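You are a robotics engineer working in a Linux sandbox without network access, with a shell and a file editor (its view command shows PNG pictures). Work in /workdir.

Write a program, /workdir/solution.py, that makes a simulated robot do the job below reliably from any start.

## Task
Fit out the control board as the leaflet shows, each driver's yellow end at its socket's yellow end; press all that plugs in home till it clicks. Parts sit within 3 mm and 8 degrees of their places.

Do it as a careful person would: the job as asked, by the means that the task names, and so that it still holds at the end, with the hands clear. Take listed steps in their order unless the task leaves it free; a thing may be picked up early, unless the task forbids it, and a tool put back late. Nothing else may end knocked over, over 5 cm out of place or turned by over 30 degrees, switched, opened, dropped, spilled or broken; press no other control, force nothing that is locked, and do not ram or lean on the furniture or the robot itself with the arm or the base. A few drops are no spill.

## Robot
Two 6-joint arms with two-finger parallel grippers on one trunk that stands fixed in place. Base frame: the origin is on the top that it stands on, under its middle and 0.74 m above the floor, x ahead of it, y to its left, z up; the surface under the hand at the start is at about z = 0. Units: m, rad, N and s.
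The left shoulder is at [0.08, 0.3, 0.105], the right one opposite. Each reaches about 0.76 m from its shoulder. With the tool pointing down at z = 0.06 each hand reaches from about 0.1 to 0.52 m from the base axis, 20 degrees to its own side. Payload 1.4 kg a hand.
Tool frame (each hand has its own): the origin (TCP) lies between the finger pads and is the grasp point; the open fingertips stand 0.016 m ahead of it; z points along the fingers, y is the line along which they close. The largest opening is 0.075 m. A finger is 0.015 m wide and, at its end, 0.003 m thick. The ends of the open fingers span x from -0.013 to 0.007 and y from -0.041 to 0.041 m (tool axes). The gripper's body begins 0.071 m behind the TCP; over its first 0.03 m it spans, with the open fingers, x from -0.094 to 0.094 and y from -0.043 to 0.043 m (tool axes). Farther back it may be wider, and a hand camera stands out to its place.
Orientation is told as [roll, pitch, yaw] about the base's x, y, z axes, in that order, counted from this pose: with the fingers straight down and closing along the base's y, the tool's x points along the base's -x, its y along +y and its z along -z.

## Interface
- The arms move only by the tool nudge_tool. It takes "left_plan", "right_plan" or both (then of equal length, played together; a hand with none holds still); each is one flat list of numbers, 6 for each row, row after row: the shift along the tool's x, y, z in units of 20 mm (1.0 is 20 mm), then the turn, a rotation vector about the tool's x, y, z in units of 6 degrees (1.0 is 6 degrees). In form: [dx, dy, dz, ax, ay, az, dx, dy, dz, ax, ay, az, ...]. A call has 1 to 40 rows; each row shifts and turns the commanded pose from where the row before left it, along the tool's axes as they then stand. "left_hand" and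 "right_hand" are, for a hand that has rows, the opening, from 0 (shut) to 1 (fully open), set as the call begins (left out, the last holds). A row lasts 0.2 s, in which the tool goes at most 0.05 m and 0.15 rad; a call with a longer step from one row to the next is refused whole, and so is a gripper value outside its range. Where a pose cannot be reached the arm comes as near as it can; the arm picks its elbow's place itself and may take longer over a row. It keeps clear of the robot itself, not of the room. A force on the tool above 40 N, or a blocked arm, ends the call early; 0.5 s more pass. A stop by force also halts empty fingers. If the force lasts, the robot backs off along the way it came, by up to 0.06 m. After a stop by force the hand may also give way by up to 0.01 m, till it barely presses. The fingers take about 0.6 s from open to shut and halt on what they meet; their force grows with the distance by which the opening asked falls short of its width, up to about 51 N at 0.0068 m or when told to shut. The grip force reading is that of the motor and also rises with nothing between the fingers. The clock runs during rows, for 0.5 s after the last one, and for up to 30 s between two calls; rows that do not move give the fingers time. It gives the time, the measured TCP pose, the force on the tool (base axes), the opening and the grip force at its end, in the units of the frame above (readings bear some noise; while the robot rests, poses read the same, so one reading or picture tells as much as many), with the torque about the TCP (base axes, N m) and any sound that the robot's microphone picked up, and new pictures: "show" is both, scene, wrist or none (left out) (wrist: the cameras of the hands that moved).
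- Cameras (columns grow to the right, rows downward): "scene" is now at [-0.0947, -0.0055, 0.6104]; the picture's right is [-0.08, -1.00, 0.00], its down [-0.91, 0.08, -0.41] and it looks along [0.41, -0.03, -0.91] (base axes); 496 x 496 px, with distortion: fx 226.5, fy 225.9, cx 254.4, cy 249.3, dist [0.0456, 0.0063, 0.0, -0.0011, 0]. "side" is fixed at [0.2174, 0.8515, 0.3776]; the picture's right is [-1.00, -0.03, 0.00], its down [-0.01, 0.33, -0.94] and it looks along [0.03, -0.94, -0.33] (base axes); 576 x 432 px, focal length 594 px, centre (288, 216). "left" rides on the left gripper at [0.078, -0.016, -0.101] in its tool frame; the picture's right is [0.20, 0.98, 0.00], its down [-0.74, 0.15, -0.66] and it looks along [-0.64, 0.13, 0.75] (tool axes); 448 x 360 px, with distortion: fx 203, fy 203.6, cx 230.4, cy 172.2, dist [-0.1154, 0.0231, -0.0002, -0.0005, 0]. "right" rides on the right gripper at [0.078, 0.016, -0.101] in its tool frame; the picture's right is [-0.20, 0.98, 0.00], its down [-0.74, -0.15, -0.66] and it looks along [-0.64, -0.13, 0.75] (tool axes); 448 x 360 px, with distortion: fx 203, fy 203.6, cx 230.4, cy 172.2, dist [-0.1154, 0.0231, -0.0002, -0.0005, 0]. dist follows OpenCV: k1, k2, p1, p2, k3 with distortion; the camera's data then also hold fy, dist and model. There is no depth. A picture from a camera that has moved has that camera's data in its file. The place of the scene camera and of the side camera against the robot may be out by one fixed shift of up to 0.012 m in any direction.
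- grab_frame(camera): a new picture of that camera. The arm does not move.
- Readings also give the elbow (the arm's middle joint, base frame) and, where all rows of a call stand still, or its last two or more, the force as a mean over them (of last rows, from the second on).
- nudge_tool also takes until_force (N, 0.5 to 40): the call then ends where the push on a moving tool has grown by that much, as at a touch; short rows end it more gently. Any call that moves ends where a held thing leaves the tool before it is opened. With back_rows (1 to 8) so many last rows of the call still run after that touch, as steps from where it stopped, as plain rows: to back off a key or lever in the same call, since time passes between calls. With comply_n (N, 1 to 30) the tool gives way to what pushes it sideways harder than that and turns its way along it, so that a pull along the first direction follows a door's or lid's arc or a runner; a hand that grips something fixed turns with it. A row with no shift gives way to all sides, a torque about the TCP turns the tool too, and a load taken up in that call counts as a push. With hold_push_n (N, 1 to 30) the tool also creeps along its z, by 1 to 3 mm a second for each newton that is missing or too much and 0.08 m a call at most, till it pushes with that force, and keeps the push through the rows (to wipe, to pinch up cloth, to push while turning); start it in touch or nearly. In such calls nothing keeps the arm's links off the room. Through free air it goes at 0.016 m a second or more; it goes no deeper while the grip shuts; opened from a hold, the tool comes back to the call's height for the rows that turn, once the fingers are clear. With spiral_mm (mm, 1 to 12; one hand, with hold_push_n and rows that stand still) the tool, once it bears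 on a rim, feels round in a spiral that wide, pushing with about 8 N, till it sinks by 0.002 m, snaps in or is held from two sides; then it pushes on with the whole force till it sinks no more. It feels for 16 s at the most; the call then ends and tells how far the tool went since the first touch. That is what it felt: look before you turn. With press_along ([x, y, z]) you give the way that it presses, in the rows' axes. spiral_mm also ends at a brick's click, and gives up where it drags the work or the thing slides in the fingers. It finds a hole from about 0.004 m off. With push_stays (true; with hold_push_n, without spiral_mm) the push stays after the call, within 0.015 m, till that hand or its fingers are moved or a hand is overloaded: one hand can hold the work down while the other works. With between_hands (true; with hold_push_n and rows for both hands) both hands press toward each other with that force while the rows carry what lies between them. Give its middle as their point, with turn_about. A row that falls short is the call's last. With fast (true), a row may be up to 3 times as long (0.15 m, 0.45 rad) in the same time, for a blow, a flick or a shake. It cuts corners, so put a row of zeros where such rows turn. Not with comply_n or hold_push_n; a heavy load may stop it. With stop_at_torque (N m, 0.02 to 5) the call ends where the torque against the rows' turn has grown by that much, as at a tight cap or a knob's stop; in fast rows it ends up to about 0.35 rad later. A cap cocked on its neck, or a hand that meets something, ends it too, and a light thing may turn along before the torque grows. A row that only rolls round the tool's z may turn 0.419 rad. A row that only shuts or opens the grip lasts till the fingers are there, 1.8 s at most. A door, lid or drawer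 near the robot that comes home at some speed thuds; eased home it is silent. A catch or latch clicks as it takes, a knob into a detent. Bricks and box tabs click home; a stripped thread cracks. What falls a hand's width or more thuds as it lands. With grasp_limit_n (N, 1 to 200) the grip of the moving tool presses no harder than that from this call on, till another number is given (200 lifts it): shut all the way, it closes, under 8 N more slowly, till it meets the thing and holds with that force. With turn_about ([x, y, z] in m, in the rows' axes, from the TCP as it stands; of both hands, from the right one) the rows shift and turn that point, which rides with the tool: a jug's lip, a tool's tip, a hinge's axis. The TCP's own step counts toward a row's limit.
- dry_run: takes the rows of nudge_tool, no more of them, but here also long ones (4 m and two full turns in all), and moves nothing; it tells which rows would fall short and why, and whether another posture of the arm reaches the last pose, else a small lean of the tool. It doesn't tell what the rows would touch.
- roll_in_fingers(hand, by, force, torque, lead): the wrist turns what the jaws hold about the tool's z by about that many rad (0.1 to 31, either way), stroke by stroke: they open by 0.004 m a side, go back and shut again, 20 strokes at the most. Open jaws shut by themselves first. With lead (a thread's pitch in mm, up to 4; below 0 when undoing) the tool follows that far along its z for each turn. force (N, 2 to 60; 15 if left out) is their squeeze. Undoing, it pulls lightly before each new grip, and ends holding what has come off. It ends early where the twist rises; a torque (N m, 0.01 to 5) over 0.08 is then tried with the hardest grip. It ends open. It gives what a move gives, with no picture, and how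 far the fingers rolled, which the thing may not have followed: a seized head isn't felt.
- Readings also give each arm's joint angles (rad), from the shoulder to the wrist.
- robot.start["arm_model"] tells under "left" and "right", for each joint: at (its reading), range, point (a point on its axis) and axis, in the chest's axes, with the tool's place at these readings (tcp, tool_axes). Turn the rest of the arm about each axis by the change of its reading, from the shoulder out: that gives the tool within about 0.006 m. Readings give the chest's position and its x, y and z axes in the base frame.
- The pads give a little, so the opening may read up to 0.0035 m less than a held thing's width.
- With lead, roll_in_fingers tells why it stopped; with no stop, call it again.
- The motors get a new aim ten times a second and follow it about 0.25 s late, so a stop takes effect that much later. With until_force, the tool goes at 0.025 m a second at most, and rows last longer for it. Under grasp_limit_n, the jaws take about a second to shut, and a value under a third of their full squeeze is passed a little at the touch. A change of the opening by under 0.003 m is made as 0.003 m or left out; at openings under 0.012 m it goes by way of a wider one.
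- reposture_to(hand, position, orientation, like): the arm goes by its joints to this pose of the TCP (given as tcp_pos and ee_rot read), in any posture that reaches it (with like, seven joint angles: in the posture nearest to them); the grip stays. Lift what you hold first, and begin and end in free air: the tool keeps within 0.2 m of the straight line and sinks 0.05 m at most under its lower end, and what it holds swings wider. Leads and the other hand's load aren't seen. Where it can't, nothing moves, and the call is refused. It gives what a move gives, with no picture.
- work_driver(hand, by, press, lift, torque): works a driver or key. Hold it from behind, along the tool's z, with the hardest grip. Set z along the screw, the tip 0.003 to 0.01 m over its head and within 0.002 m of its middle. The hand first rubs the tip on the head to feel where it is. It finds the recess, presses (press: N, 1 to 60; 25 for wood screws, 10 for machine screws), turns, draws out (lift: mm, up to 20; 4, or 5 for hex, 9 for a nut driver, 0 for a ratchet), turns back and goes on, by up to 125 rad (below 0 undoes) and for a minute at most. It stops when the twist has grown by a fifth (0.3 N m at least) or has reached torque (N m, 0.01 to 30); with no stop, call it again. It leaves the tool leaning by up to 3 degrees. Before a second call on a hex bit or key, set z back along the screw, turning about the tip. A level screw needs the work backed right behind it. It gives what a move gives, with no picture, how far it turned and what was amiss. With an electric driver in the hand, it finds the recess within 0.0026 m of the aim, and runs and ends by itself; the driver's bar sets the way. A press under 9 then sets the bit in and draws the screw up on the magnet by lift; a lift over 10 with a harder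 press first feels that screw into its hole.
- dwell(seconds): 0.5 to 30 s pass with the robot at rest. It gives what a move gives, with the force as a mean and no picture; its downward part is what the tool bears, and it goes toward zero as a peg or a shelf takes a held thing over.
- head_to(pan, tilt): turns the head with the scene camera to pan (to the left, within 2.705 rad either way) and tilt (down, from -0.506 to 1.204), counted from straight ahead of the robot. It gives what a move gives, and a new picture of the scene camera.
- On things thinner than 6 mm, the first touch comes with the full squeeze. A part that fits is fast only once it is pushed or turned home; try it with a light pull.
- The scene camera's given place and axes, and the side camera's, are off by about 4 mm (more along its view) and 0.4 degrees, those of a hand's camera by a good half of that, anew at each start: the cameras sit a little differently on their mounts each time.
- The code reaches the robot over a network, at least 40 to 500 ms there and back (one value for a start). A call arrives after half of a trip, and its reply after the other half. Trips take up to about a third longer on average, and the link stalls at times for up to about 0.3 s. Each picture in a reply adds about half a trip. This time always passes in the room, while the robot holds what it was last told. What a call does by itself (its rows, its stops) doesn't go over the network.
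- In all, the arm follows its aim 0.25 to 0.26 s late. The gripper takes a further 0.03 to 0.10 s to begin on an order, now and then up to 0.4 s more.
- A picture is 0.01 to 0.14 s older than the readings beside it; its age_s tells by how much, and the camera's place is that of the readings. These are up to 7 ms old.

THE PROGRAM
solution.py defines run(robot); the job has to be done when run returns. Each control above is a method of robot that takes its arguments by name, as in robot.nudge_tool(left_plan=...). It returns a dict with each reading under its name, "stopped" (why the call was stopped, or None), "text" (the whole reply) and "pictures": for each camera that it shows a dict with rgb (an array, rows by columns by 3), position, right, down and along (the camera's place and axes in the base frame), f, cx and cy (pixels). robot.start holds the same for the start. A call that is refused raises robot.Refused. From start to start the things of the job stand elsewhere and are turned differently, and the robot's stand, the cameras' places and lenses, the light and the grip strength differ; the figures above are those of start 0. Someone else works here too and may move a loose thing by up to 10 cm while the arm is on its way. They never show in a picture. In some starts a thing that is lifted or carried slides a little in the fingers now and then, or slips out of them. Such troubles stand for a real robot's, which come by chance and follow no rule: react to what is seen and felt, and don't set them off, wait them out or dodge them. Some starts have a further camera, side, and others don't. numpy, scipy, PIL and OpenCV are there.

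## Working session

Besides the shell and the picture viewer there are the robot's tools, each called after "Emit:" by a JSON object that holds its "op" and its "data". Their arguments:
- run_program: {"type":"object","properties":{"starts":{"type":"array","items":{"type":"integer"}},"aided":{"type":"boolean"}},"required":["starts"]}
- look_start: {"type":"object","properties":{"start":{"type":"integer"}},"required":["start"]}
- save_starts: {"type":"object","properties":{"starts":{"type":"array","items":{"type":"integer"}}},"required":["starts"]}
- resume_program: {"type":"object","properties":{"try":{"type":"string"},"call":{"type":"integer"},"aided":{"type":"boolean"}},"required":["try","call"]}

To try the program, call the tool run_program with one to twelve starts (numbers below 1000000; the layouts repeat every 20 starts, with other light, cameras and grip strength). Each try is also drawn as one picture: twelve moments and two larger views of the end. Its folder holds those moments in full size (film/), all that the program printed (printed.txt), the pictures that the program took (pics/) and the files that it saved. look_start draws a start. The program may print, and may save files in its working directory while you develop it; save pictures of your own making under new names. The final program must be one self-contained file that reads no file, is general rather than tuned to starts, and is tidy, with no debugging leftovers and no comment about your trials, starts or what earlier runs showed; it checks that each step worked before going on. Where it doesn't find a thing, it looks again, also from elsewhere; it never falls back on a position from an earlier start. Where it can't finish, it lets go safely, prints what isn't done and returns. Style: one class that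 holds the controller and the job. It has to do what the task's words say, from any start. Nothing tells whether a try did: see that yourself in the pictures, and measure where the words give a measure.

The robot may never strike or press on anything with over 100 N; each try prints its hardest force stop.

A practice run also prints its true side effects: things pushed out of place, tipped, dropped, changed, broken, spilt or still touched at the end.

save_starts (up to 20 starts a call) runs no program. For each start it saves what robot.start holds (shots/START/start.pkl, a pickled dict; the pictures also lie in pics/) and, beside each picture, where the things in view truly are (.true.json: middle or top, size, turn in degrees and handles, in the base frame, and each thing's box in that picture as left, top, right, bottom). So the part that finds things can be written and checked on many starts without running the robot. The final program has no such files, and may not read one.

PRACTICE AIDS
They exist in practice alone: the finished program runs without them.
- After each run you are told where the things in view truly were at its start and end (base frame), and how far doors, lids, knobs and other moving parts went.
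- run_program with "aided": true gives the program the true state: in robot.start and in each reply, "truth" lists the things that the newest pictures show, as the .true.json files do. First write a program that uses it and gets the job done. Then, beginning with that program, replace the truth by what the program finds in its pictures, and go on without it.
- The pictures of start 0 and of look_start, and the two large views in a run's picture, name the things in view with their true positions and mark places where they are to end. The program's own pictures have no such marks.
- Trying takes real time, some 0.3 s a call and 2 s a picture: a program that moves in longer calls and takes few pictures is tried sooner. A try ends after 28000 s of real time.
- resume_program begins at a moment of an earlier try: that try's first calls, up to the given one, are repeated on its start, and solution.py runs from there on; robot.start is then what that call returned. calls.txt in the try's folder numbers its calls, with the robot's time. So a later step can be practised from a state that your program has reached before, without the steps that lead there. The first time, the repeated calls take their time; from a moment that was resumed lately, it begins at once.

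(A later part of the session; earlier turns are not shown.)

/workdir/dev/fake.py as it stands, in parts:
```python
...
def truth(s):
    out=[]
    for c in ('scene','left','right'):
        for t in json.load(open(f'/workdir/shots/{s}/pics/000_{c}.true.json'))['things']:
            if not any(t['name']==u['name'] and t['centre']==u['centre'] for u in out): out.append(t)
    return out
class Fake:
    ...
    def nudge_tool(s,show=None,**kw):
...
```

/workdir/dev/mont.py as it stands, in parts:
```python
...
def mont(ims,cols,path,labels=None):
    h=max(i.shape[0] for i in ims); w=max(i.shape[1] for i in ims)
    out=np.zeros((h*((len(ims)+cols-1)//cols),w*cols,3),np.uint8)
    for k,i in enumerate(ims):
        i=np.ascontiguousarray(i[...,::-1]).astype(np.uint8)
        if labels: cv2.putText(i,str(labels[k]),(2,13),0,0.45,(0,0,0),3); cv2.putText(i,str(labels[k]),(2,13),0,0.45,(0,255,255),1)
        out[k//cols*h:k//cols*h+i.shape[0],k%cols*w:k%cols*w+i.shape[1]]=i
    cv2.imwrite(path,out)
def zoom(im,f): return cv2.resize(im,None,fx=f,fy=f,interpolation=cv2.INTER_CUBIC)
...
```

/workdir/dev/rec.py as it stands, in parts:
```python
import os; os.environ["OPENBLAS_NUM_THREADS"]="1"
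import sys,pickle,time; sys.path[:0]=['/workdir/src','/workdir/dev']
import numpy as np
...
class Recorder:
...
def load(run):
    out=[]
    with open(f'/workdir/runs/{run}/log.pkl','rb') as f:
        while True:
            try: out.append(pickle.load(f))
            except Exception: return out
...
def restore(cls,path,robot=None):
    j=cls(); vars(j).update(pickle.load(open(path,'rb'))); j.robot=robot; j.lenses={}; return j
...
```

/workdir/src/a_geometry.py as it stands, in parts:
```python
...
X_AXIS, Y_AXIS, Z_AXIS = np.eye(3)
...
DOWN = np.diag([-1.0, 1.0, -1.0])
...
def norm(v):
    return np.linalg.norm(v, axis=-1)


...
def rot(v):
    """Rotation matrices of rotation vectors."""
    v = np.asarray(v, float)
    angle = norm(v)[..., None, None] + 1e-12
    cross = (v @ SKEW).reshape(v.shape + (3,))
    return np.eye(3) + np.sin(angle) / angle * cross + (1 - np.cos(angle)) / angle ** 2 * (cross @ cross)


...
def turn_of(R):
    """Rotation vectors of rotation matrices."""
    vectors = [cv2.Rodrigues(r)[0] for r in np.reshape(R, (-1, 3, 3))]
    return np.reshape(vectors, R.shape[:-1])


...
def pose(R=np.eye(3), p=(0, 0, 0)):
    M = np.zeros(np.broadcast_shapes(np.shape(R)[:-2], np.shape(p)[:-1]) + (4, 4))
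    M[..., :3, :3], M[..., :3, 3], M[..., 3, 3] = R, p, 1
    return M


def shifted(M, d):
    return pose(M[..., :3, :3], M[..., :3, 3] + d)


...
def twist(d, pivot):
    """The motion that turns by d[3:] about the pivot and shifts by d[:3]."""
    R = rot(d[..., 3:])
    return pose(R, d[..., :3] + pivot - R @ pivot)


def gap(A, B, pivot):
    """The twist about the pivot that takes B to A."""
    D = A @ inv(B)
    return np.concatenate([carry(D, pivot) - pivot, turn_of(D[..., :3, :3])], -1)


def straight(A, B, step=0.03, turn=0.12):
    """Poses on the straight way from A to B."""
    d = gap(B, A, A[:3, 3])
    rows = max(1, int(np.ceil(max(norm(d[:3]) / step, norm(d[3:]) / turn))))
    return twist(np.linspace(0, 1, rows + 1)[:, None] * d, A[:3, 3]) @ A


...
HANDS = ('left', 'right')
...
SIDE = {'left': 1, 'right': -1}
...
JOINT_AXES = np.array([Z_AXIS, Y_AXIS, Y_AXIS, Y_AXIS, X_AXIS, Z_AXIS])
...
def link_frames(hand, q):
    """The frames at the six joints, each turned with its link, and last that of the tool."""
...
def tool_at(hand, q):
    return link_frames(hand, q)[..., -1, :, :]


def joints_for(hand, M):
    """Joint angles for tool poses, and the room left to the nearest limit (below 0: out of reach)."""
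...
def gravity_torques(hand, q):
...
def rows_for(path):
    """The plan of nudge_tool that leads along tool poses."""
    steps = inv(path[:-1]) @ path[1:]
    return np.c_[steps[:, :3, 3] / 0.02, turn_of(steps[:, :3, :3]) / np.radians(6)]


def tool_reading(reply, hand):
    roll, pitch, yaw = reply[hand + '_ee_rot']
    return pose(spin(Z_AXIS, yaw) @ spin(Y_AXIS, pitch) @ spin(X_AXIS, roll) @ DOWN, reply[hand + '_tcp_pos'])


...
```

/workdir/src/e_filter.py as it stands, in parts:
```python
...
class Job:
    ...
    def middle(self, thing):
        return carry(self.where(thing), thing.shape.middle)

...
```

Emit:
{"op": "resume_program", "data": {"try": "013_start0", "call": 137, "aided": true}}

```text
start 0: the program ran to its end; ended at 318 s after 7 calls; force stops 0; side effects: none; picture: runs/014_start0/film.png
truly, at the start (base frame, m): control board middle [0.248, -0.03, 0.03], turned 163.0 degrees; fan bridge middle [0.382, -0.28, 0.029], turned -72.0 degrees; axis driver module middle [0.199, 0.319, 0.017], turned 88.0 degrees; axis driver module middle [0.347, 0.221, 0.017], turned -110.0 degrees; axis driver module middle [0.188, 0.164, 0.017], turned 136.0 degrees; axis driver module middle [0.232, 0.29, 0.017], turned 90.0 degrees; extruder driver module middle [0.35, 0.343, 0.017], turned -101.0 degrees; blade fuse middle [0.222, -0.245, 0.011], turned 73.0 degrees; blade fuse middle [0.296, -0.297, 0.011], turned 169.0 degrees; blade fuse middle [0.228, -0.191, 0.011], turned -109.0 degrees; bed relay middle [0.405, 0.246, 0.023], turned 2.0 degrees; radio card middle [0.348, 0.187, 0.033], turned -95.0 degrees; memory stick middle [0.237, -0.385, 0.02], turned -90.0 degrees; parts board middle [0.295, -0.305, 0.01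], turned -90.0 degrees; parts board middle [0.293, 0.248, 0.01], turned -95.0 degrees; leaflet middle [0.565, -0.043, 0.133], turned -91.0 degrees
truly, at the end (base frame, m): control board middle [0.248, -0.03, 0.03], turned 163.0 degrees; fan bridge middle [0.382, -0.28, 0.029], turned -72.0 degrees; axis driver module middle [0.199, 0.319, 0.017], turned 88.0 degrees; axis driver module middle [0.347, 0.221, 0.017], turned -110.0 degrees; axis driver module middle [0.188, 0.164, 0.017], turned 136.0 degrees; axis driver module middle [0.309, -0.076, 0.059], turned 162.0 degrees; extruder driver module middle [0.35, 0.343, 0.017], turned -101.0 degrees; blade fuse middle [0.222, -0.245, 0.011], turned 73.0 degrees; blade fuse middle [0.296, -0.297, 0.011], turned 169.0 degrees; blade fuse middle [0.228, -0.191, 0.011], turned -109.0 degrees; bed relay middle [0.405, 0.246, 0.023], turned 3.0 degrees; radio card middle [0.348, 0.187, 0.033], turned -95.0 degrees; memory stick middle [0.237, -0.385, 0.02], turned -90.0 degrees; parts board middle [0.295, -0.305, 0.01], turned -90.0 degrees; parts board middle [0.293, 0.248, 0.01], turned -95.0 degrees; leaflet middle [0.565, -0.043, 0.133], turned -91.0 degrees
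0 305.0 [0.3056, -0.0757, 0.0777] [-1.98, -4.81, 8.76] None [] [([0.309, -0.076, 0.06], 1, [0.049, 0.071])]
12 307.6 [0.3056, -0.0756, 0.0775] [-2.04, -4.97, 12.37] None [] [([0.309, -0.076, 0.06], 1, [0.049, 0.071])]
17 310.3 [0.3055, -0.0757, 0.0771] [-1.41, -4.77, 17.27] None [] [([0.309, -0.076, 0.06], 1, [0.049, 0.071])]
22 313.0 [0.3052, -0.0759, 0.0766] [-2.06, -5.52, 21.23] None [] [([0.309, -0.076, 0.06], 1, [0.049, 0.071])]
28 315.7 [0.3048, -0.0762, 0.0736] [-3.34, -6.98, 26.51] None [] [([0.309, -0.076, 0.06], 2, [0.048, 0.071])]
open 316.9 [0.308, -0.0718, 0.0597] [-3.32, -5.57, 20.17] None [] [([0.309, -0.076, 0.059], 2, [0.048, 0.07])]
back 317.9 [0.3058, -0.0793, 0.0656] None None [] [([0.309, -0.076, 0.059], 2, [0.048, 0.07])]
```

```bash
cd /workdir; python3 - <<'E'
import sys; sys.path[:0]=['dev']
from rec import *
from mont import *
L=load('013_start0')
ims=[];
for k in (126,132,139,143):
    im=L[k][2]['pictures']['left']['rgb']
    im=(255*(im/255.)**.55).astype(np.uint8)
    ims.append(im)
mont([zoom(i,1.2) for i in ims],2,'v/a.png')
E
```

```text
(no output)
```

View /workdir/v/a.png

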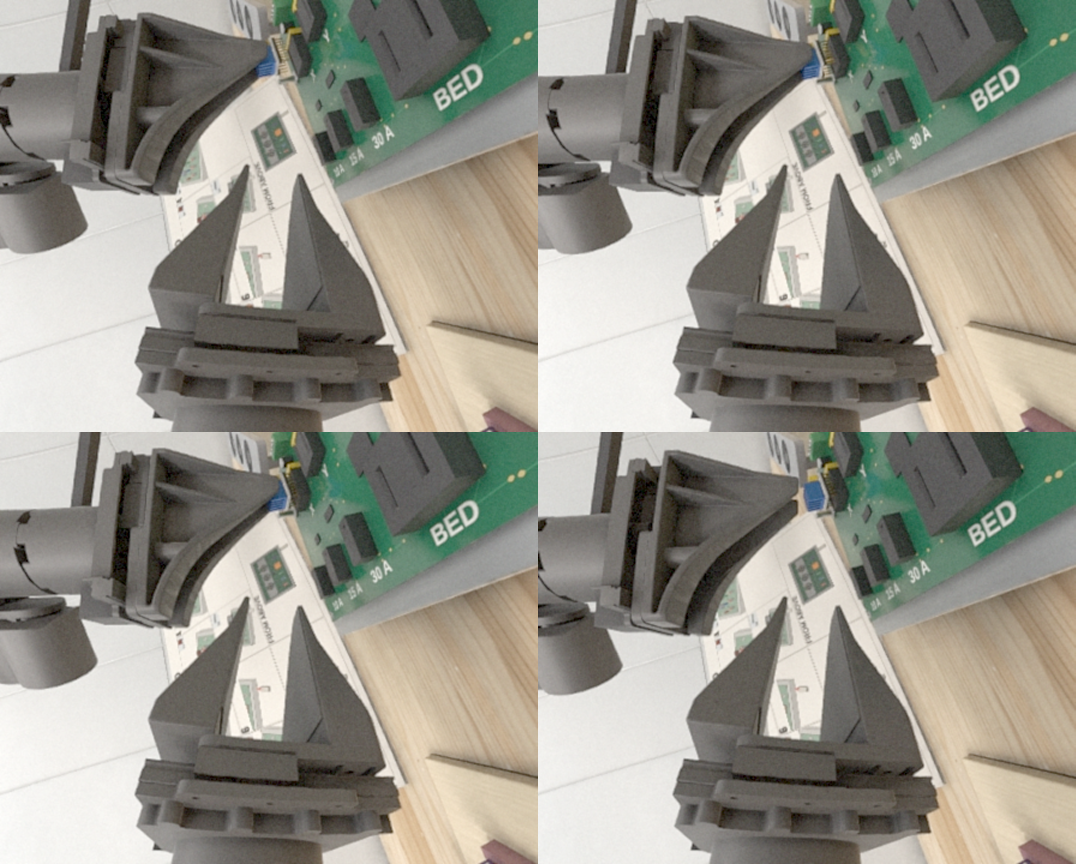

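```bash
cd /workdir; python3 - <<'E'
import sys; sys.path[:0]=['dev']
from rec import *
from mont import *
L=load('013_start0'); M=load('014_start0')
ims=[];
def g(im): return (255*(im/255.)**.5).astype(np.uint8)
for k in (132,139,143):
    ims.append(zoom(g(L[k][2]['pictures']['left']['rgb'])[15:85,200:270],5))
for k in (131,138,142):
    ims.append(zoom(g(L[k][2]['pictures']['right']['rgb'])[110:180,195:265],5))
for k in (4,5,7):
    ims.append(zoom(g(M[k][2]['pictures']['right']['rgb'])[110:180,195:265],5))
mont(ims,3,'v/a.png')
E
```

```text
(no output)
```

View /workdir/v/a.png

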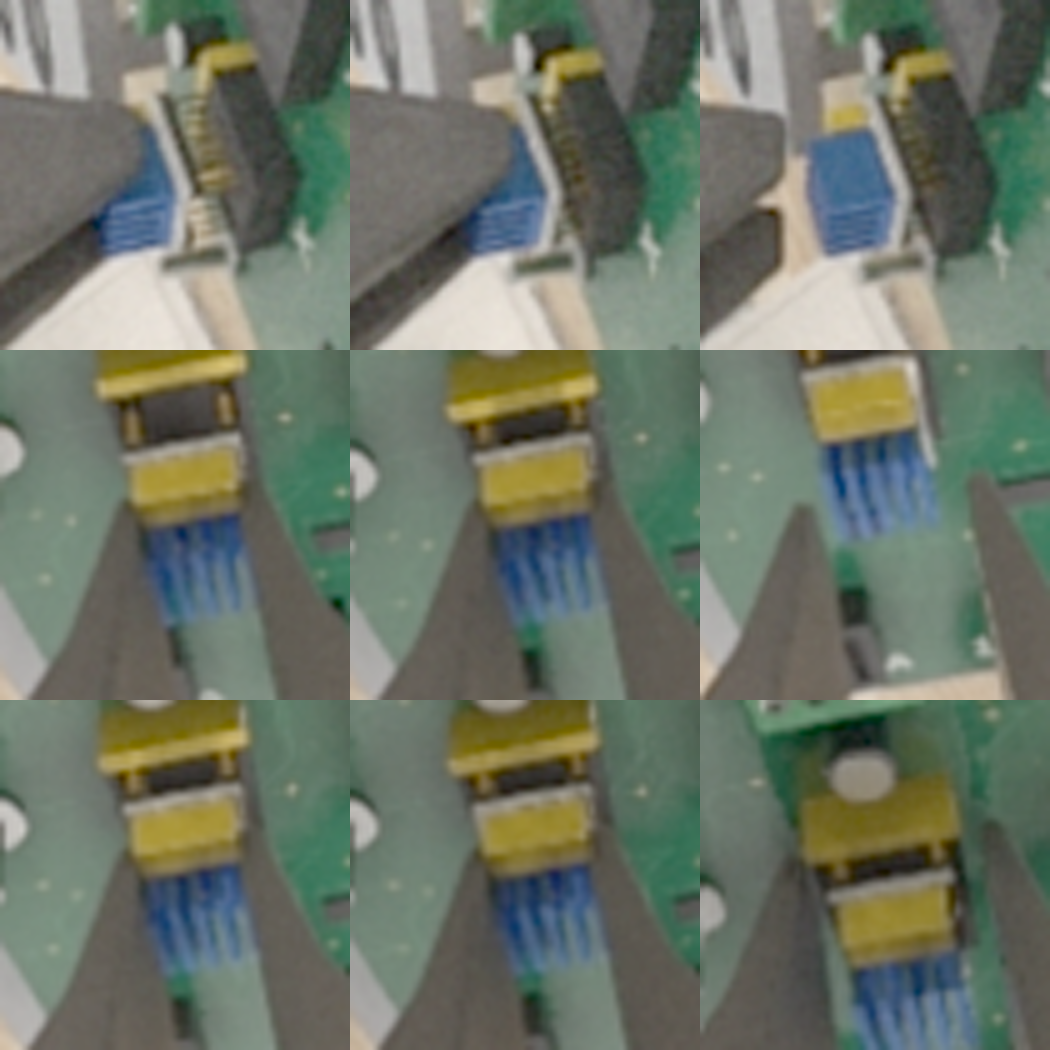

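```bash
cd /workdir; head -3 runs/014_start0/calls.txt; tail -3 runs/014_start0/calls.txt; cat > solution.py <<'E'
import sys; sys.path[:0]=['/workdir/dev']
from rec import *
from a_geometry import *
def run(robot):
    robot=Recorder(robot); r=robot.start; h='right'
    def rep(tag,r):
        ex=[l for l in r['text'].split('\n') if not l.startswith(('left','right_','right j','chest','head','time','truth'))]
        print(tag,r['time_s'],r[h+'_tcp_pos'],r.get(h+'_mean force'),r['stopped'],[e[:150] for e in ex],[(t['centre'],t['tilt'],t['foot_top_z']) for t in r.get('truth',[]) if 'driver' in t['name'] and t['centre'][2]>.04])
        return r
    def move(r,d,**kw):
        M=tool_reading(r,h); return robot.nudge_tool(right_plan=rows_for(straight(M,shifted(M,np.array(d)),.012)).ravel().tolist(),**kw)
    p0=np.array(r[h+'_tcp_pos'])
    way=(-Z_AXIS@tool_reading(r,h)[:3,:3]).tolist()
    r=rep('unload',move(r,[0,0,.006]))
    r=rep('open',robot.nudge_tool(right_plan=[0]*6,right_hand=.3))
    r=rep('up',move(r,[0,0,.025]))
    r=robot.nudge_tool(right_plan=[0]*6,right_hand=0)
    for _ in range(3): r=move(r,p0+[0,0,.012]-r[h+'_tcp_pos'])
    rep('0',robot.nudge_tool(right_plan=[0]*6,show='wrist'))
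    for f in (15,22,26,30,30):
        r=rep(f,robot.nudge_tool(right_plan=[0]*60,hold_push_n=f,press_along=way,show='wrist'))
    r=rep('more',move(r,[0,0,-.005],show='wrist'))
    r=rep('more',move(r,[0,0,-.005],show='wrist'))
    rep('back',move(r,[0,0,.05],show='wrist'))
E
```

```text
1 3.5 s nudge_tool
2 5.4 s nudge_tool
3 5.5 s grab_frame
142 315.7 s nudge_tool
143 316.9 s nudge_tool
144 317.9 s nudge_tool
```

Emit:
{"op": "resume_program", "data": {"try": "013_start0", "call": 137, "aided": true}}

```text
start 0: the program ran to its end; ended at 328 s after 16 calls; force stops 1, the hardest at 41 N; side effects: none; picture: runs/015_start0/film.png
truly, at the start (base frame, m): control board middle [0.248, -0.03, 0.03], turned 163.0 degrees; fan bridge middle [0.382, -0.28, 0.029], turned -72.0 degrees; axis driver module middle [0.199, 0.319, 0.017], turned 88.0 degrees; axis driver module middle [0.347, 0.221, 0.017], turned -110.0 degrees; axis driver module middle [0.188, 0.164, 0.017], turned 136.0 degrees; axis driver module middle [0.232, 0.29, 0.017], turned 90.0 degrees; extruder driver module middle [0.35, 0.343, 0.017], turned -101.0 degrees; blade fuse middle [0.222, -0.245, 0.011], turned 73.0 degrees; blade fuse middle [0.296, -0.297, 0.011], turned 169.0 degrees; blade fuse middle [0.228, -0.191, 0.011], turned -109.0 degrees; bed relay middle [0.405, 0.246, 0.023], turned 2.0 degrees; radio card middle [0.348, 0.187, 0.033], turned -95.0 degrees; memory stick middle [0.237, -0.385, 0.02], turned -90.0 degrees; parts board middle [0.295, -0.305, 0.01], turned -90.0 degrees; parts board middle [0.293, 0.248, 0.01], turned -95.0 degrees; leaflet middle [0.565, -0.043, 0.133], turned -91.0 degrees
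truly, at the end (base frame, m): control board middle [0.248, -0.03, 0.03], turned 163.0 degrees; fan bridge middle [0.382, -0.28, 0.029], turned -72.0 degrees; axis driver module middle [0.199, 0.319, 0.017], turned 88.0 degrees; axis driver module middle [0.347, 0.221, 0.017], turned -110.0 degrees; axis driver module middle [0.188, 0.164, 0.017], turned 136.0 degrees; axis driver module middle [0.309, -0.076, 0.054], turned 163.0 degrees; extruder driver module middle [0.35, 0.343, 0.017], turned -101.0 degrees; blade fuse middle [0.222, -0.245, 0.011], turned 73.0 degrees; blade fuse middle [0.296, -0.297, 0.011], turned 169.0 degrees; blade fuse middle [0.228, -0.191, 0.011], turned -109.0 degrees; bed relay middle [0.405, 0.246, 0.023], turned 3.0 degrees; radio card middle [0.348, 0.187, 0.033], turned -95.0 degrees; memory stick middle [0.237, -0.385, 0.02], turned -90.0 degrees; parts board middle [0.293, 0.248, 0.01], turned -95.0 degrees; parts board middle [0.295, -0.305, 0.01], turned -90.0 degrees; leaflet middle [0.565, -0.043, 0.133], turned -91.0 degrees
unload 305.0 [0.3057, -0.0756, 0.0781] None None [] [([0.309, -0.076, 0.06], 0, [0.049, 0.071])]
open 305.8 [0.3104, -0.0698, 0.0743] [-0.52, -1.66, 1.64] None [] [([0.309, -0.076, 0.06], 0, [0.049, 0.071])]
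up 307.0 [0.311, -0.0671, 0.0928] None None [] [([0.309, -0.076, 0.06], 0, [0.049, 0.071])]
0 311.4 [0.3049, -0.0765, 0.0893] [0.33, 0.8, 0.23] None [] [([0.309, -0.076, 0.06], 2, [0.049, 0.071])]
15 314.1 [0.3019, -0.0804, 0.085] [-0.29, -1.53, 10.85] None [] [([0.308, -0.078, 0.059], 17, [0.045, 0.073])]
22 316.7 [0.3022, -0.0808, 0.0839] [-2.5, -3.57, 20.4] None [] [([0.309, -0.078, 0.059], 17, [0.045, 0.072])]
26 319.4 [0.3018, -0.0803, 0.0825] [-4.16, -4.4, 24.95] None [] [([0.309, -0.078, 0.059], 17, [0.045, 0.072])]
30 322.1 [0.3028, -0.0763, 0.0766] [-5.03, -5.34, 28.08] None ['heard: snap'] [([0.309, -0.076, 0.054], 1, [0.043, 0.065])]
30 324.8 [0.302, -0.0767, 0.0754] [-5.64, -6.02, 30.36] None [] [([0.309, -0.076, 0.054], 1, [0.043, 0.065])]
more 325.6 [0.3019, -0.077, 0.0745] None None [] [([0.309, -0.076, 0.054], 1, [0.043, 0.065])]
more 326.7 [0.2979, -0.081, 0.0829] None stopped in row 1 (right hand): the force on the tool passed its limit at 41 N (the readings are from after the stop); the commanded pose is now the measured one ['stops so far: 1, the hardest at 41 N', 'stopped in row 1 (right hand): the force on the tool passed its limit at 41 N (the readings are from after the stop); the commanded pose is now the me'] [([0.309, -0.076, 0.054], 0, [0.043, 0.065])]
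back 328.4 [0.3017, -0.0782, 0.1207] None None ['stops so far: 1, the hardest at 41 N'] [([0.309, -0.076, 0.054], 0, [0.043, 0.065])]
```

```bash
cd /workdir
cat > dev/t24.py <<'E'
from rec import *
from a_geometry import *
import matplotlib; matplotlib.use('Agg')
E
python3 -c "import matplotlib" ; cat > dev/t24.py <<'E'
from rec import *
from a_geometry import *
def jac(h,q):
    F=link_frames(h,q); p=F[-1,:3,3]; ax=(F[:6,:3,:3]@JOINT_AXES[...,None])[...,0]
    return np.r_[np.cross(ax,p-F[:6,:3,3]).T,ax.T]
def track(run):
    L=load(run); aim={h:pose(DOWN,[.4,.3*SIDE[h],.12]) for h in HANDS}; out={h:[] for h in HANDS}; dead=set()
    for n,kw,r in L[1:]:
        if n!='nudge_tool': continue
        for h in HANDS:
            if h+'_plan' not in kw or h in dead: continue
            if 'hold_push_n' in kw or r['stopped'] or 'short' in r['text']: dead.add(h); continue
            for row in np.reshape(kw[h+'_plan'],(-1,6)): aim[h]=aim[h]@pose(rot(row[3:]*np.radians(6)),row[:3]*.02)
            q=joints_for(h,tool_reading(r,h))[0]; qc=joints_for(h,aim[h])[0]
            w=np.r_[r.get(h+'_mean force',r[h+'_contact_force']),r[h+'_wrist_torque']]
            out[h].append((q,qc,jac(h,q).T@w,gravity_torques(h,q),r['time_s']))
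    return {h:[np.array(x) for x in zip(*out[h])] for h in HANDS}
if __name__=='__main__':
  for run in sys.argv[1:]:
    for h,(q,qc,tau,g,t) in track(run).items():
        print(run,h,len(q))
        for k in range(6):
            e=(qc-q)[:,k]; A=np.c_[tau[:,k],g[:,k],np.ones(len(e))]; c=np.linalg.lstsq(A,e,rcond=None)[0]
            print(' j',k,'e sd %.1f mrad'%(e.std()*1e3),'coef mrad',c*1e3,'res %.1f'%((e-A@c).std()*1e3),'tau sd %.2f'%tau[:,k].std())
E
python3 dev/t24.py 013_start0 013_start3; python3 - <<'E'
import sys; sys.path[:0]=['/workdir/dev']
from rec import *
L=load('013_start0'); print(L[0][2]['left_tcp_pos'],L[0][2]['right_tcp_pos'])
E
```

```text
013_start0 left 101
 j 0 e sd 7.3 mrad coef mrad [ 5.41  0.   13.73] res 7.2 tau sd 0.16
 j 1 e sd 6.4 mrad coef mrad [-3.94  0.08 -4.85] res 6.4 tau sd 0.20
 j 2 e sd 10.0 mrad coef mrad [ -8.41  -0.78 -10.54] res 9.1 tau sd 0.48
 j 3 e sd 11.0 mrad coef mrad [ 7.67 -0.67  4.18] res 10.8 tau sd 0.28
 j 4 e sd 10.6 mrad coef mrad [ -6.92 -17.57  -4.61] res 10.1 tau sd 0.12
 j 5 e sd 7.6 mrad coef mrad [-14.12  -2.5   14.14] res 7.6 tau sd 0.06
013_start0 right 63
 j 0 e sd 13.4 mrad coef mrad [  1.44   0.   -11.47] res 13.4 tau sd 0.18
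 j 1 e sd 19.1 mrad coef mrad [ -8.34   0.18 -12.94] res 19.0 tau sd 0.27
 j 2 e sd 8.2 mrad coef mrad [ -0.85  15.85 -44.62] res 7.2 tau sd 0.50
 j 3 e sd 14.2 mrad coef mrad [  1.24 -16.54 -30.47] res 9.5 tau sd 0.31
 j 4 e sd 18.3 mrad coef mrad [ -1.06 -30.38   3.75] res 17.4 tau sd 0.09
 j 5 e sd 12.3 mrad coef mrad [ 41.49  40.   -18.78] res 11.9 tau sd 0.05
013_start3 left 116
 j 0 e sd 285.1 mrad coef mrad [  40.27    0.   -637.23] res 284.9 tau sd 0.26
 j 1 e sd 326.4 mrad coef mrad [ -44.45  -80.1  1346.46] res 236.7 tau sd 0.35
 j 2 e sd 402.0 mrad coef mrad [  66.98 -530.48 1416.82] res 322.7 tau sd 0.56
 j 3 e sd 223.4 mrad coef mrad [ 74.05 -19.16 438.88] res 221.8 tau sd 0.34
 j 4 e sd 213.3 mrad coef mrad [ 144.64   96.94 -189.36] res 212.1 tau sd 0.11
 j 5 e sd 322.7 mrad coef mrad [ -106.17 -2786.97  -642.15] res 271.8 tau sd 0.07
013_start3 right 103
 j 0 e sd 11.3 mrad coef mrad [-10.53   0.    -8.49] res 11.0 tau sd 0.24
 j 1 e sd 20.4 mrad coef mrad [-25.36   2.93 -23.46] res 17.5 tau sd 0.24
 j 2 e sd 18.1 mrad coef mrad [ -1.03  14.68 -26.21] res 16.9 tau sd 0.49
 j 3 e sd 19.6 mrad coef mrad [ -0.29  -6.24 -65.15] res 19.4 tau sd 0.31
 j 4 e sd 19.0 mrad coef mrad [ 24.92 -32.26   3.43] res 17.8 tau sd 0.11
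 j 5 e sd 12.9 mrad coef mrad [  1.86   0.16 -19.52] res 12.9 tau sd 0.06
[0.3973, 0.296, 0.112] [0.3987, -0.2964, 0.1189]Traceback (most recent call last):
  File "<string>", line 1, in <module>
    import matplotlib
ModuleNotFoundError: No module named 'matplotlib'
```

```bash
cd /workdir; cat > dev/t25.py <<'E'
from t24 import *
np.set_printoptions(precision=1,suppress=True,linewidth=200)
q,qc,tau,g,t=track('013_start0')['left']
for k in range(len(t)):
    if 205<t[k]<232 or k<6: print('%.0f'%t[k],'dq',(q[k]-q[k-1])*1e3,'e',(qc-q)[k]*1e3,'tau',np.round(tau[k]*10,1))
E
python3 dev/t25.py | sed 's/  */ /g'
```

```text
4 dq [-25. -21.4 14.1 9. -30.8 -15.5] e [ 26.5 -6.9 -3.6 -12.3 14. 16.4] tau [-1.2 -2.1 -5.8 -2.5 1.3 -0.5]
9 dq [-1086.4 714.8 -372.7 70.1 173. -1668.6] e [ 1.4 -10.6 -9.4 15.5 -13. 0.2] tau [-5.2 4.7 11.4 6.9 0.7 2.1]
9 dq [ 0.1 -0.3 -0.7 -1. -0.2 -0.3] e [ 1.3 -10.3 -8.7 16.5 -12.8 0.5] tau [-0.7 1.1 3.3 2. -0.3 0.5]
11 dq [ 286.1 -235.3 312.7 92.2 114.6 644.2] e [ -4.7 -14.8 -9.7 7.9 -13.3 -7.1] tau [ 0.6 -2.8 -10.5 -6.1 2.2 -1.6]
12 dq [-0.3 -0.7 1. -1. -0.3 -2.4] e [ -4.3 -14.1 -10.7 8.9 -13. -4.8] tau [-0.2 -1. -2.8 -1.1 1.1 -0.7]
15 dq [ 410.6 254.1 -188.6 -1.5 122.8 -730.9] e [ 18.7 1.7 -25.2 14.9 -0.2 14.9] tau [-1.1 -1.1 -1. -0.3 0.7 0.6]
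210 dq [-1. -3. -1.6 -0.4 -2.1 0. ] e [ 29.8 -1.4 -8.7 -13.1 25.6 22.6] tau [-0.2 0.3 -0.8 -0.7 0.1 -0.4]
214 dq [-643.7 247.8 333.7 85.9 38.7 1334.2] e [ 11.6 -1.2 -9.1 3.4 -13.7 15.9] tau [-1.2 -1.6 -5.5 -3.7 0.1 0.4]
214 dq [-3.9 0. 0.4 -1.8 -2.4 0.2] e [ 15.5 -1.3 -9.5 5.2 -11.3 15.8] tau [-0.4 -0.3 -2.1 -1.6 0.4 0.4]
216 dq [ 11.9 74.5 62.6 -76.2 8.3 31.3] e [23.5 -2. -8.6 -4.2 -2.9 26.8] tau [ 0.3 -0. 3. 3.4 0.3 -0.9]
217 dq [ 11.2 4.7 2.4 -12.7 12.4 17.7] e [ 19. -6.6 -10.4 -1.5 -5.7 19.5] tau [-1.6 -2. -6.4 -4.4 1.1 0.1]
218 dq [-6.5 -5.3 1.1 -2.2 0.9 -5.5] e [ 21.1 -6.3 -13.1 3.2 -9.6 17.8] tau [ 0.7 -3.3 -11.7 -7. -3.3 1.9]
218 dq [ 4.2 -2. 0.1 2.4 -2. 2.2] e [ 18.9 -3.9 -16.1 5.6 -11.5 13.7] tau [ 1.4 1.1 1.1 -0.2 -1.1 0. ]
219 dq [ 0. 0.1 0.3 -0.5 0. 0. ] e [ 18.9 -4. -16.4 6. -11.5 13.7] tau [-0.4 -1.5 -3.8 -2.1 0.4 0.2]
220 dq [ -0.2 25.2 -17.4 17.4 2. 5.3] e [ 23.8 -3.7 -17.3 6.4 -7.9 28.1] tau [-0.1 2. 4.2 0.9 0.8 -0.4]
221 dq [ 6. -2.2 1.8 -1.8 1.8 14.1] e [ 22.9 -1.1 -19.9 8.4 -5.7 28.9] tau [-1.2 0.2 0.3 -0.4 1.3 -0.2]
222 dq [-3.5 8.3 -4. 4.2 5.1 10. ] e [ 25.5 -6.9 -18.4 6.2 -8.6 19.6] tau [ 1.5 3. 5.7 0.9 -0.7 0.1]
223 dq [ 7.2 -2. -0.5 -4.9 1. -5.9] e [ 20.9 -10.6 -16.3 8.8 -12.2 16.3] tau [-1.9 2.6 7.1 4. 2.7 -0.9]
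224 dq [ 2.1 0.8 -0.5 1.6 0.4 -0.8] e [ 18.8 -11.4 -15.9 7.2 -12.6 17.1] tau [-0.5 0.3 1.2 0.6 0.7 0.1]
225 dq [ 0.3 4.4 46.8 -57.1 -1.1 0.1] e [ 17.2 0.2 -10.1 -2.2 -11.4 20.5] tau [-1.5 -1.4 -2.4 -0.3 0.5 0.3]
226 dq [ -3.4 15. 5.3 -11.3 1.5 3.9] e [ 17.8 -2.8 -10. -0.4 -11.5 18.7] tau [ 0.9 -0.5 1.4 2.2 -1.1 -0.5]
227 dq [-0.1 -0.8 2.4 0.8 -1.6 -0.2] e [ 18.4 -5. -12.4 0.5 -9.7 17.1] tau [ 0.3 -1. -3.1 -1.5 -1. 0.5]
228 dq [ 0.5 1. -1. 2. 0.3 0.6] e [ 18.4 -8.2 -13.7 -0.7 -8.1 14.9] tau [ 0.7 -0. -0.3 -0.4 -1.5 0.3]
229 dq [-0.7 -2.2 -1. -1.5 3.4 -3.6] e [ 19. -5.9 -12.7 0.9 -11.6 18.5] tau [ 0.6 0.2 0.5 0.1 -0.1 -0.3]
230 dq [ -0.2 -48.1 -120. 166.3 -1.3 -0.3] e [ 17. -7.7 -23. 14.4 -10.1 16.6] tau [ 0.7 2.4 5.2 0.5 0.7 -0.4]
231 dq [ 1.5 0.6 -0.3 -0.6 1.9 1.6] e [ 15.5 -8.3 -22.6 14.9 -12. 14.9] tau [-0.2 0.3 0.7 0.1 0.2 -0. ]
```

```bash
cd /workdir; cat > dev/t26.py <<'E'
from t24 import *
from scipy.optimize import least_squares
np.set_printoptions(precision=2,suppress=True,linewidth=200)
h='right'; L=load('015_start0'); k0=[k for k,l in enumerate(L) if 'hold_push_n' in l[1]][0]
q0=joints_for(h,tool_reading(L[k0-1][2],h))[0]; M0=tool_at(h,q0); S=[]
for n,kw,r in L[k0:k0+6]:
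    q=joints_for(h,tool_reading(r,h))[0]; w=np.r_[r.get(h+'_mean force',r[h+'_contact_force']),r[h+'_wrist_torque']]
    S.append((q,jac(h,q).T@w)); print('dq',(q-q0)*1e3,'tau',S[-1][1],'w',w, 'rot',turn_of(tool_at(h,q)[:3,:3]@M0[:3,:3].T)*1e3)
def res(p):
    out=[]
    d=np.r_[p[6:],p[-1]+.005]
    for (q,tau),dz in zip(S,d):
        qc=joints_for(h,shifted(M0,-dz*Z_AXIS))[0]; out+=list((q-qc-tau*p[:6])/.005)
    return out
s=least_squares(res,np.r_[[1/80]*3,[1/10]*3,[.02]*5]); print('K',1/s.x[:6],'depth',s.x[6:]*1e3); print(np.reshape(s.fun,(-1,6)))
E
python3 dev/t26.py
```

```text
dq [ -1.01 -28.84  51.19 -37.05   4.53   0.82] tau [-0.29 -3.23 -2.6   0.06  0.05 -0.  ] w [-0.29 -1.53 10.85 -0.07  0.04  0.02] rot [  6.15 -13.8   -2.97]
dq [ -2.21 -41.35  71.23 -59.19   5.1    0.52] tau [-0.33 -6.05 -4.42  0.48 -0.01  0.1 ] w [-2.5  -3.57 20.4  -0.12  0.05 -0.01] rot [ 15.09 -25.44  -4.06]
dq [ -1.05 -49.1   86.81 -77.25   4.19   3.53] tau [-0.13 -7.4  -5.23  0.7  -0.11  0.12] w [-4.16 -4.4  24.95 -0.16  0.01  0.02] rot [ 22.56 -31.69  -5.51]
dq [   0.18  -45.65  109.78 -119.55   -6.95    7.66] tau [-0.16 -8.34 -5.74  0.83 -0.23  0.18] w [-5.03 -5.34 28.08 -0.15  0.07  0.01] rot [ 41.28 -35.5   -5.04]
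dq [   0.35  -46.52  115.42 -122.85   -7.48    9.38] tau [-0.17 -8.99 -6.1   0.97 -0.23  0.17] w [-5.64 -6.02 30.36 -0.17  0.05  0.03] rot [ 40.85 -33.46  -6.33]
dq [  -0.97  -46.03  118.48 -125.5    -8.99    9.8 ] tau [-0.17 -9.86 -6.72  1.08 -0.25  0.19] w [-6.1  -6.5  33.5  -0.23  0.08  0.04] rot [ 41.38 -31.71  -7.63]
K [   236.36    126.38   -315.39 -11341.63     35.02     22.71] depth [10.62 15.9  20.27 29.7  28.84]
[[ 0.04 -1.92  1.51  0.93  0.63  0.17]
 [-0.17 -0.71  0.97  0.65  1.11 -0.78]
 [-0.1  -0.8   0.82  0.48  1.48 -0.31]
 [ 0.17 -0.28 -0.66 -0.57 -0.07 -0.03]
 [ 0.21  0.73  0.76 -1.9  -0.18  0.36]
 [-0.05  1.23 -1.98  1.5  -0.36  0.31]]
```

```bash
cd /workdir; cat > solution.py <<'E'
import sys; sys.path[:0]=['/workdir/dev']
from rec import *
from a_geometry import *
def run(robot):
    robot=Recorder(robot); rng=np.random.default_rng(0); aim={h:pose(DOWN,[.4,.3*SIDE[h],.12]) for h in HANDS}
    def to(T,still=3,n=None,**kw):
        n=n or max(len(straight(aim[h],T[h])) for h in HANDS)
        for h in HANDS:
            d=gap(T[h],aim[h],aim[h][:3,3]); P=twist(np.linspace(0,1,n)[:,None]*d,aim[h][:3,3])@aim[h]
            kw[h+'_plan']=rows_for(P).ravel().tolist()+[0]*6*still; aim[h]=T[h]
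        return robot.nudge_tool(**kw)
    spot={'left':np.array([.3,.43,.016]),'right':np.array([.31,-.37,.025])}
    to({h:pose(DOWN,spot[h]+[0,0,.06]) for h in HANDS},left_hand=0,right_hand=0)
    to({h:pose(DOWN,spot[h]+[0,0,.01]) for h in HANDS})
    # small free moves
    for k in range(30):
        T={h:twist(np.r_[rng.normal(size=3)*.0012,0,0,0],spot[h])@pose(DOWN,spot[h]+[0,0,.015]) for h in HANDS}
        to(T,still=(0,2,6)[k%3])
    for k in range(40):
        T={h:twist(np.r_[rng.uniform(-.005,.005,2),-rng.uniform(.006,.022),rng.uniform(-.03,.03,3)],spot[h])@pose(DOWN,spot[h]) for h in HANDS}
        r=to(T,still=5,n=3)
        if r['stopped']: print(k,r['stopped']); break
    to({h:pose(DOWN,spot[h]+[0,0,.06]) for h in HANDS})
E
```

```text
(no output)
```

Emit:
{"op": "run_program", "data": {"starts": [0]}}

```text
start 0: the program ran to its end; ended at 128 s after 73 calls; force stops 0; side effects: none; picture: runs/016_start0/film.png
truly, at the start (base frame, m): control board middle [0.248, -0.03, 0.03], turned 163.0 degrees; fan bridge middle [0.382, -0.28, 0.029], turned -72.0 degrees; axis driver module middle [0.199, 0.319, 0.017], turned 88.0 degrees; axis driver module middle [0.347, 0.221, 0.017], turned -110.0 degrees; axis driver module middle [0.188, 0.164, 0.017], turned 136.0 degrees; axis driver module middle [0.232, 0.29, 0.017], turned 90.0 degrees; extruder driver module middle [0.35, 0.343, 0.017], turned -101.0 degrees; blade fuse middle [0.222, -0.245, 0.011], turned 73.0 degrees; blade fuse middle [0.296, -0.297, 0.011], turned 169.0 degrees; blade fuse middle [0.228, -0.191, 0.011], turned -109.0 degrees; bed relay middle [0.405, 0.246, 0.023], turned 2.0 degrees; radio card middle [0.348, 0.187, 0.033], turned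 -95.0 degrees; memory stick middle [0.237, -0.385, 0.02], turned -90.0 degrees; parts board middle [0.295, -0.305, 0.01], turned -90.0 degrees; parts board middle [0.293, 0.248, 0.01], turned -95.0 degrees; leaflet middle [0.565, -0.043, 0.133], turned -91.0 degrees
truly, at the end (base frame, m): control board middle [0.248, -0.03, 0.03], turned 163.0 degrees; fan bridge middle [0.318, -0.294, 0.024], turned -73.0 degrees; axis driver module middle [0.199, 0.319, 0.017], turned 88.0 degrees; axis driver module middle [0.347, 0.221, 0.017], turned -110.0 degrees; axis driver module middle [0.188, 0.164, 0.017], turned 136.0 degrees; axis driver module middle [0.232, 0.29, 0.017], turned 90.0 degrees; extruder driver module middle [0.35, 0.343, 0.017], turned -101.0 degrees; blade fuse middle [0.224, -0.245, 0.011], turned 73.0 degrees; blade fuse middle [0.316, -0.289, 0.011], turned 155.0 degrees; blade fuse middle [0.229, -0.191, 0.011], turned -109.0 degrees; bed relay middle [0.405, 0.246, 0.023], turned 2.0 degrees; radio card middle [0.348, 0.187, 0.033], turned -95.0 degrees; memory stick middle [0.239, -0.385, 0.02], turned -90.0 degrees; parts board middle [0.297, -0.305, 0.01], turned -90.0 degrees; parts board middle [0.293, 0.248, 0.01], turned -95.0 degrees; leaflet middle [0.565, -0.043, 0.133], turned -91.0 degrees
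```

```bash
cd /workdir; cat > dev/t27.py <<'E'
from t24 import *
np.set_printoptions(precision=2,suppress=True,linewidth=200)
D=track('016_start0')
for h in HANDS:
    q,qc,tau,g,t=D[h]; P=tool_at(h,q)[:,:3,3]*1e3; C=tool_at(h,qc)[:,:3,3]*1e3
    f=slice(3,32); print(h,'free: cmd sd',C[f].std(0),'err mean',(P-C)[f].mean(0))
    for m in range(3):
        k=np.arange(3,32); k=k[(k-2)%3==m]; print('  still',(0,2,6)[m],'err sd',(P-C)[k].std(0),'joint',(q-qc)[k].std(0)*1e3)
    dP,dC=np.diff(P[f],axis=0),np.diff(C[f],axis=0); print('  gain',(dP*dC).sum(0)/(dC*dC).sum(0),'res',(dP-dC).std(0))
    s=slice(33,72)
    for k in range(6):
        e=(q-qc)[s,k]; A=np.c_[tau[s,k],np.ones(len(e))]; c=np.linalg.lstsq(A,e,rcond=None)[0]; c2=np.polyfit(e,tau[s,k],1)
        print(' j',k,'K %.1f %.1f'%(1/c[0],c2[0]),'tau sd %.2f mean %.2f'%(tau[s,k].std(),tau[s,k].mean()),'corr %.2f'%np.corrcoef(e,tau[s,k])[0,1],'from mean %.1f'%((tau[s,k].mean()-tau[f,k].mean())/(e.mean()-(q-qc)[f,k].mean())))
E
python3 dev/t27.py
```

```text
left free: cmd sd [1.4  0.98 1.19] err mean [-5.1  -5.13 -6.77]
  still 0 err sd [0.71 0.72 0.65] joint [1.88 3.13 3.28 2.52 0.64 2.5 ]
  still 2 err sd [1.09 0.95 1.01] joint [2.6  4.3  5.16 5.02 0.45 2.7 ]
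  still 6 err sd [1.46 0.96 1.13] joint [2.11 5.39 7.9  4.31 0.51 2.45]
  gain [0.49 0.4  0.35] res [1.37 1.08 1.21]
 j 0 K 66.0 35.0 tau sd 0.21 mean -0.26 corr 0.73 from mean 1748.8
 j 1 K 93.5 61.9 tau sd 0.84 mean -3.42 corr 0.81 from mean 83.2
 j 2 K 88.1 68.3 tau sd 0.70 mean -2.61 corr 0.88 from mean 76.9
 j 3 K 27.7 13.8 tau sd 0.33 mean 0.52 corr 0.70 from mean 8.8
 j 4 K 21.6 6.3 tau sd 0.12 mean -0.05 corr 0.54 from mean 26.4
 j 5 K 8.3 4.5 tau sd 0.05 mean -0.03 corr 0.73 from mean 18.1
right free: cmd sd [1.25 0.93 1.04] err mean [-5.52  3.45 11.18]
  still 0 err sd [0.61 0.91 0.95] joint [1.69 3.11 2.56 3.25 3.81 2.1 ]
  still 2 err sd [1.78 0.82 1.17] joint [1.97 4.73 7.11 4.19 4.04 3.16]
  still 6 err sd [1.85 0.66 0.69] joint [1.37 3.25 5.75 1.9  3.87 1.53]
  gain [0.1  0.38 0.09] res [1.59 1.01 1.32]
 j 0 K 53.4 34.1 tau sd 0.20 mean -0.10 corr 0.80 from mean -19.8
 j 1 K 83.1 63.5 tau sd 0.86 mean -5.34 corr 0.87 from mean 68.2
 j 2 K 100.8 78.7 tau sd 0.70 mean -3.95 corr 0.88 from mean 90.2
 j 3 K 23.4 11.7 tau sd 0.29 mean 1.01 corr 0.71 from mean 10.0
 j 4 K 27.7 6.3 tau sd 0.15 mean 0.11 corr 0.48 from mean 2.9
 j 5 K 27.5 1.4 tau sd 0.04 mean -0.02 corr 0.22 from mean 4.9
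```

```bash
cd /workdir; cat > dev/t28.py <<'E'
from t24 import *
D=track('016_start0')
for h in HANDS[:1]:
    q,qc,tau,g,t=D[h]
    for k in (0,1,2,3):
        print(h,k,'c',' '.join('%3.0f'%v for v in (qc[1:32,k]-qc[2:32,k].mean())*1e3)); print(h,k,'q',' '.join('%3.0f'%v for v in (q[1:32,k]-q[2:32,k].mean())*1e3))
for run,h in (('013_start0','left'),('013_start0','right'),('013_start3','right')):
    q,qc,tau,g,t=track(run)[h]; dq,dc=np.diff(q,axis=0)*1e3,np.diff(qc,axis=0)*1e3; e=(qc-q)*1e3
    big=abs(dc)>40; out=[]
    for k in range(6):
        i=np.flatnonzero(big[:,k]); s=np.sign(dc[i,k]); de=np.diff(e[i+1,k]); ds=np.diff(s); out.append('%.1f+-%.1f'%((de*ds).sum()/(ds*ds).sum(),de[ds==0].std()))
    print(run,h,'deadband',out)
E
python3 dev/t28.py
```

```text
left 0 c  -1  -2   0   2   2  -2  -0  -1  -1   1   2  -5   1  -5   6   3   5  -3  -5   4  -5   1   2   3   7  -3  -0  -2  -1  -1  -3
left 0 q  -9 -11  -4  -1  -2  -2  -0   1   0   1   3  -1  -1  -4   2   2   5  -1  -1   4  -2   2   3   2   4  -1   2  -1   2   2   1
left 1 c   7  -1   8  -8   3   5  -4  -4   6   8  -5  -7   7  -1   3  -5   2   1  -4  -7  -1   4  -4   3  -8   3   0   3  -6   6   4
left 1 q  -1   0   3   1   3   3   0  -0   0   4   2   3   2   2   1   0   2  -0  -1  -7  -7  -5  -5  -1  -4  -1  -3  -2  -2   5   6
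left 2 c  13  -2  -6  16  -3  -2   7   2  -8 -12   5   0 -12  -8  -5   4  -0   5   1  13  -5  -5   9  -4   8   6   5   3  -2 -13   3
left 2 q   1  -9  -9   3  -5  -6  -1  -1  -1  -5  -3  -5  -5  -5  -4   2  -0   7   6  12   5   4   7   2  10  10  11   7  -2 -14 -10
left 3 c -20   3  -2  -9  -0  -3  -2   3   2   4   1   7   5   9   1   1  -2  -7   3  -5   7   1  -4   0  -0  -9  -5  -6   8   7  -7
left 3 q  -7  12   7   1   3   4   2   3   3   3   1   4   2   4   2   0  -1  -4  -2  -4   1   0  -7  -3  -4 -12 -10  -8   5   2  -4
013_start0 left deadband ['0.7+-9.9', '-0.6+-9.3', '7.3+-10.1', '4.6+-14.9', '1.6+-14.1', '1.4+-7.6']
013_start0 right deadband ['4.7+-17.5', '10.6+-18.6', '-0.5+-9.1', '10.1+-13.0', '8.8+-17.6', '7.1+-14.0']
013_start3 right deadband ['12.5+-12.6', '13.8+-27.5', '1.0+-21.9', '9.1+-20.4', '9.6+-28.7', '3.1+-17.5']
```

```bash
cd /workdir
cat > dev/t29.py <<'E'
from rec import *
from j_handle import *
from mont import *
cv2.setNumThreads(1)
import glob
from fake import truth
for s in (0,3):
    j=restore(Job,glob.glob(f'runs/013_start{s}/job_*.pkl')[0]); T=truth(s); out=[]
    for p in j.parts+[j.board]+list(j.trays.values()):
        if p.X is None: continue
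        m=j.middle(p); t=min(T,key=lambda t:norm(np.array(t['centre'])-m)); d=(np.array(t['centre'])-m)*1e3
        print(s,p.name,'truth-est',d,'along z %.1f'%(d@p.X[:3,2]))
L=load('015_start0'); g=lambda im:(255*(im/255.)**.5).astype(np.uint8)
mont([zoom(g(L[k][2]['pictures']['right']['rgb'])[80:180,175:275],5) for k in (len(L)-1,len(L)-3)],2,'v/a.png')
E
python3 dev/t29.py
```

```text
0 driver truth-est [ 0.68 -1.21  0.3 ] along z -1.2
0 driver truth-est [ 0.57 -0.49  0.35] along z -0.5
0 driver truth-est [-0.75 -1.14  0.33] along z -0.2
0 driver truth-est [-0.96 -0.93  0.22] along z 1.2
0 driver truth-est [ 2.39 -0.85  0.4 ] along z 0.3
0 fuse truth-est [ 1.58 -0.79 -0.26] along z 0.3
0 fuse truth-est [ 1.2   0.14 -0.31] along z 1.1
0 fuse truth-est [ 1.58  0.19 -0.25] along z 0.7
0 relay truth-est [-1.37  1.4  -0.28] along z -1.5
0 radio truth-est [ 2.4  -1.85  4.86] along z 4.9
0 stick truth-est [1.3  0.67 4.5 ] along z -1.3
0 bridge truth-est [ 0.3   3.27 -1.51] along z -1.4
0 control board truth-est [ 0.88 -0.52  0.15] along z 0.1
0 parts board truth-est [ 0.54 -1.03  0.06] along z 0.1
0 parts board truth-est [1.91 0.76 0.03] along z 0.0
3 driver truth-est [ 2.34 -1.15  0.37] along z 0.2
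3 driver truth-est [ 2.66 -0.5   0.34] along z 2.3
3 driver truth-est [ 1.19 -2.63  0.4 ] along z 0.7
3 driver truth-est [ 0.71 -1.99 -0.24] along z 0.2
3 fuse truth-est [ 2.98  0.16 -0.58] along z -1.6
3 fuse truth-est [ 1.67  1.64 -0.28] along z -1.9
3 fuse truth-est [ 2.14  1.14 -0.41] along z 0.8
3 relay truth-est [-0.46 -0.94 -0.07] along z -0.6
3 radio truth-est [-0.11 -0.81  4.92] along z 4.9
3 stick truth-est [ 0.37 -0.75  5.68] along z -0.5
3 bridge truth-est [2.62 0.86 6.41] along z 6.5
3 control board truth-est [0.61 0.18 0.11] along z 0.1
3 parts board truth-est [ 1.44 -1.15  0.04] along z 0.0
3 parts board truth-est [0.38 1.15 0.09] along z 0.1
```

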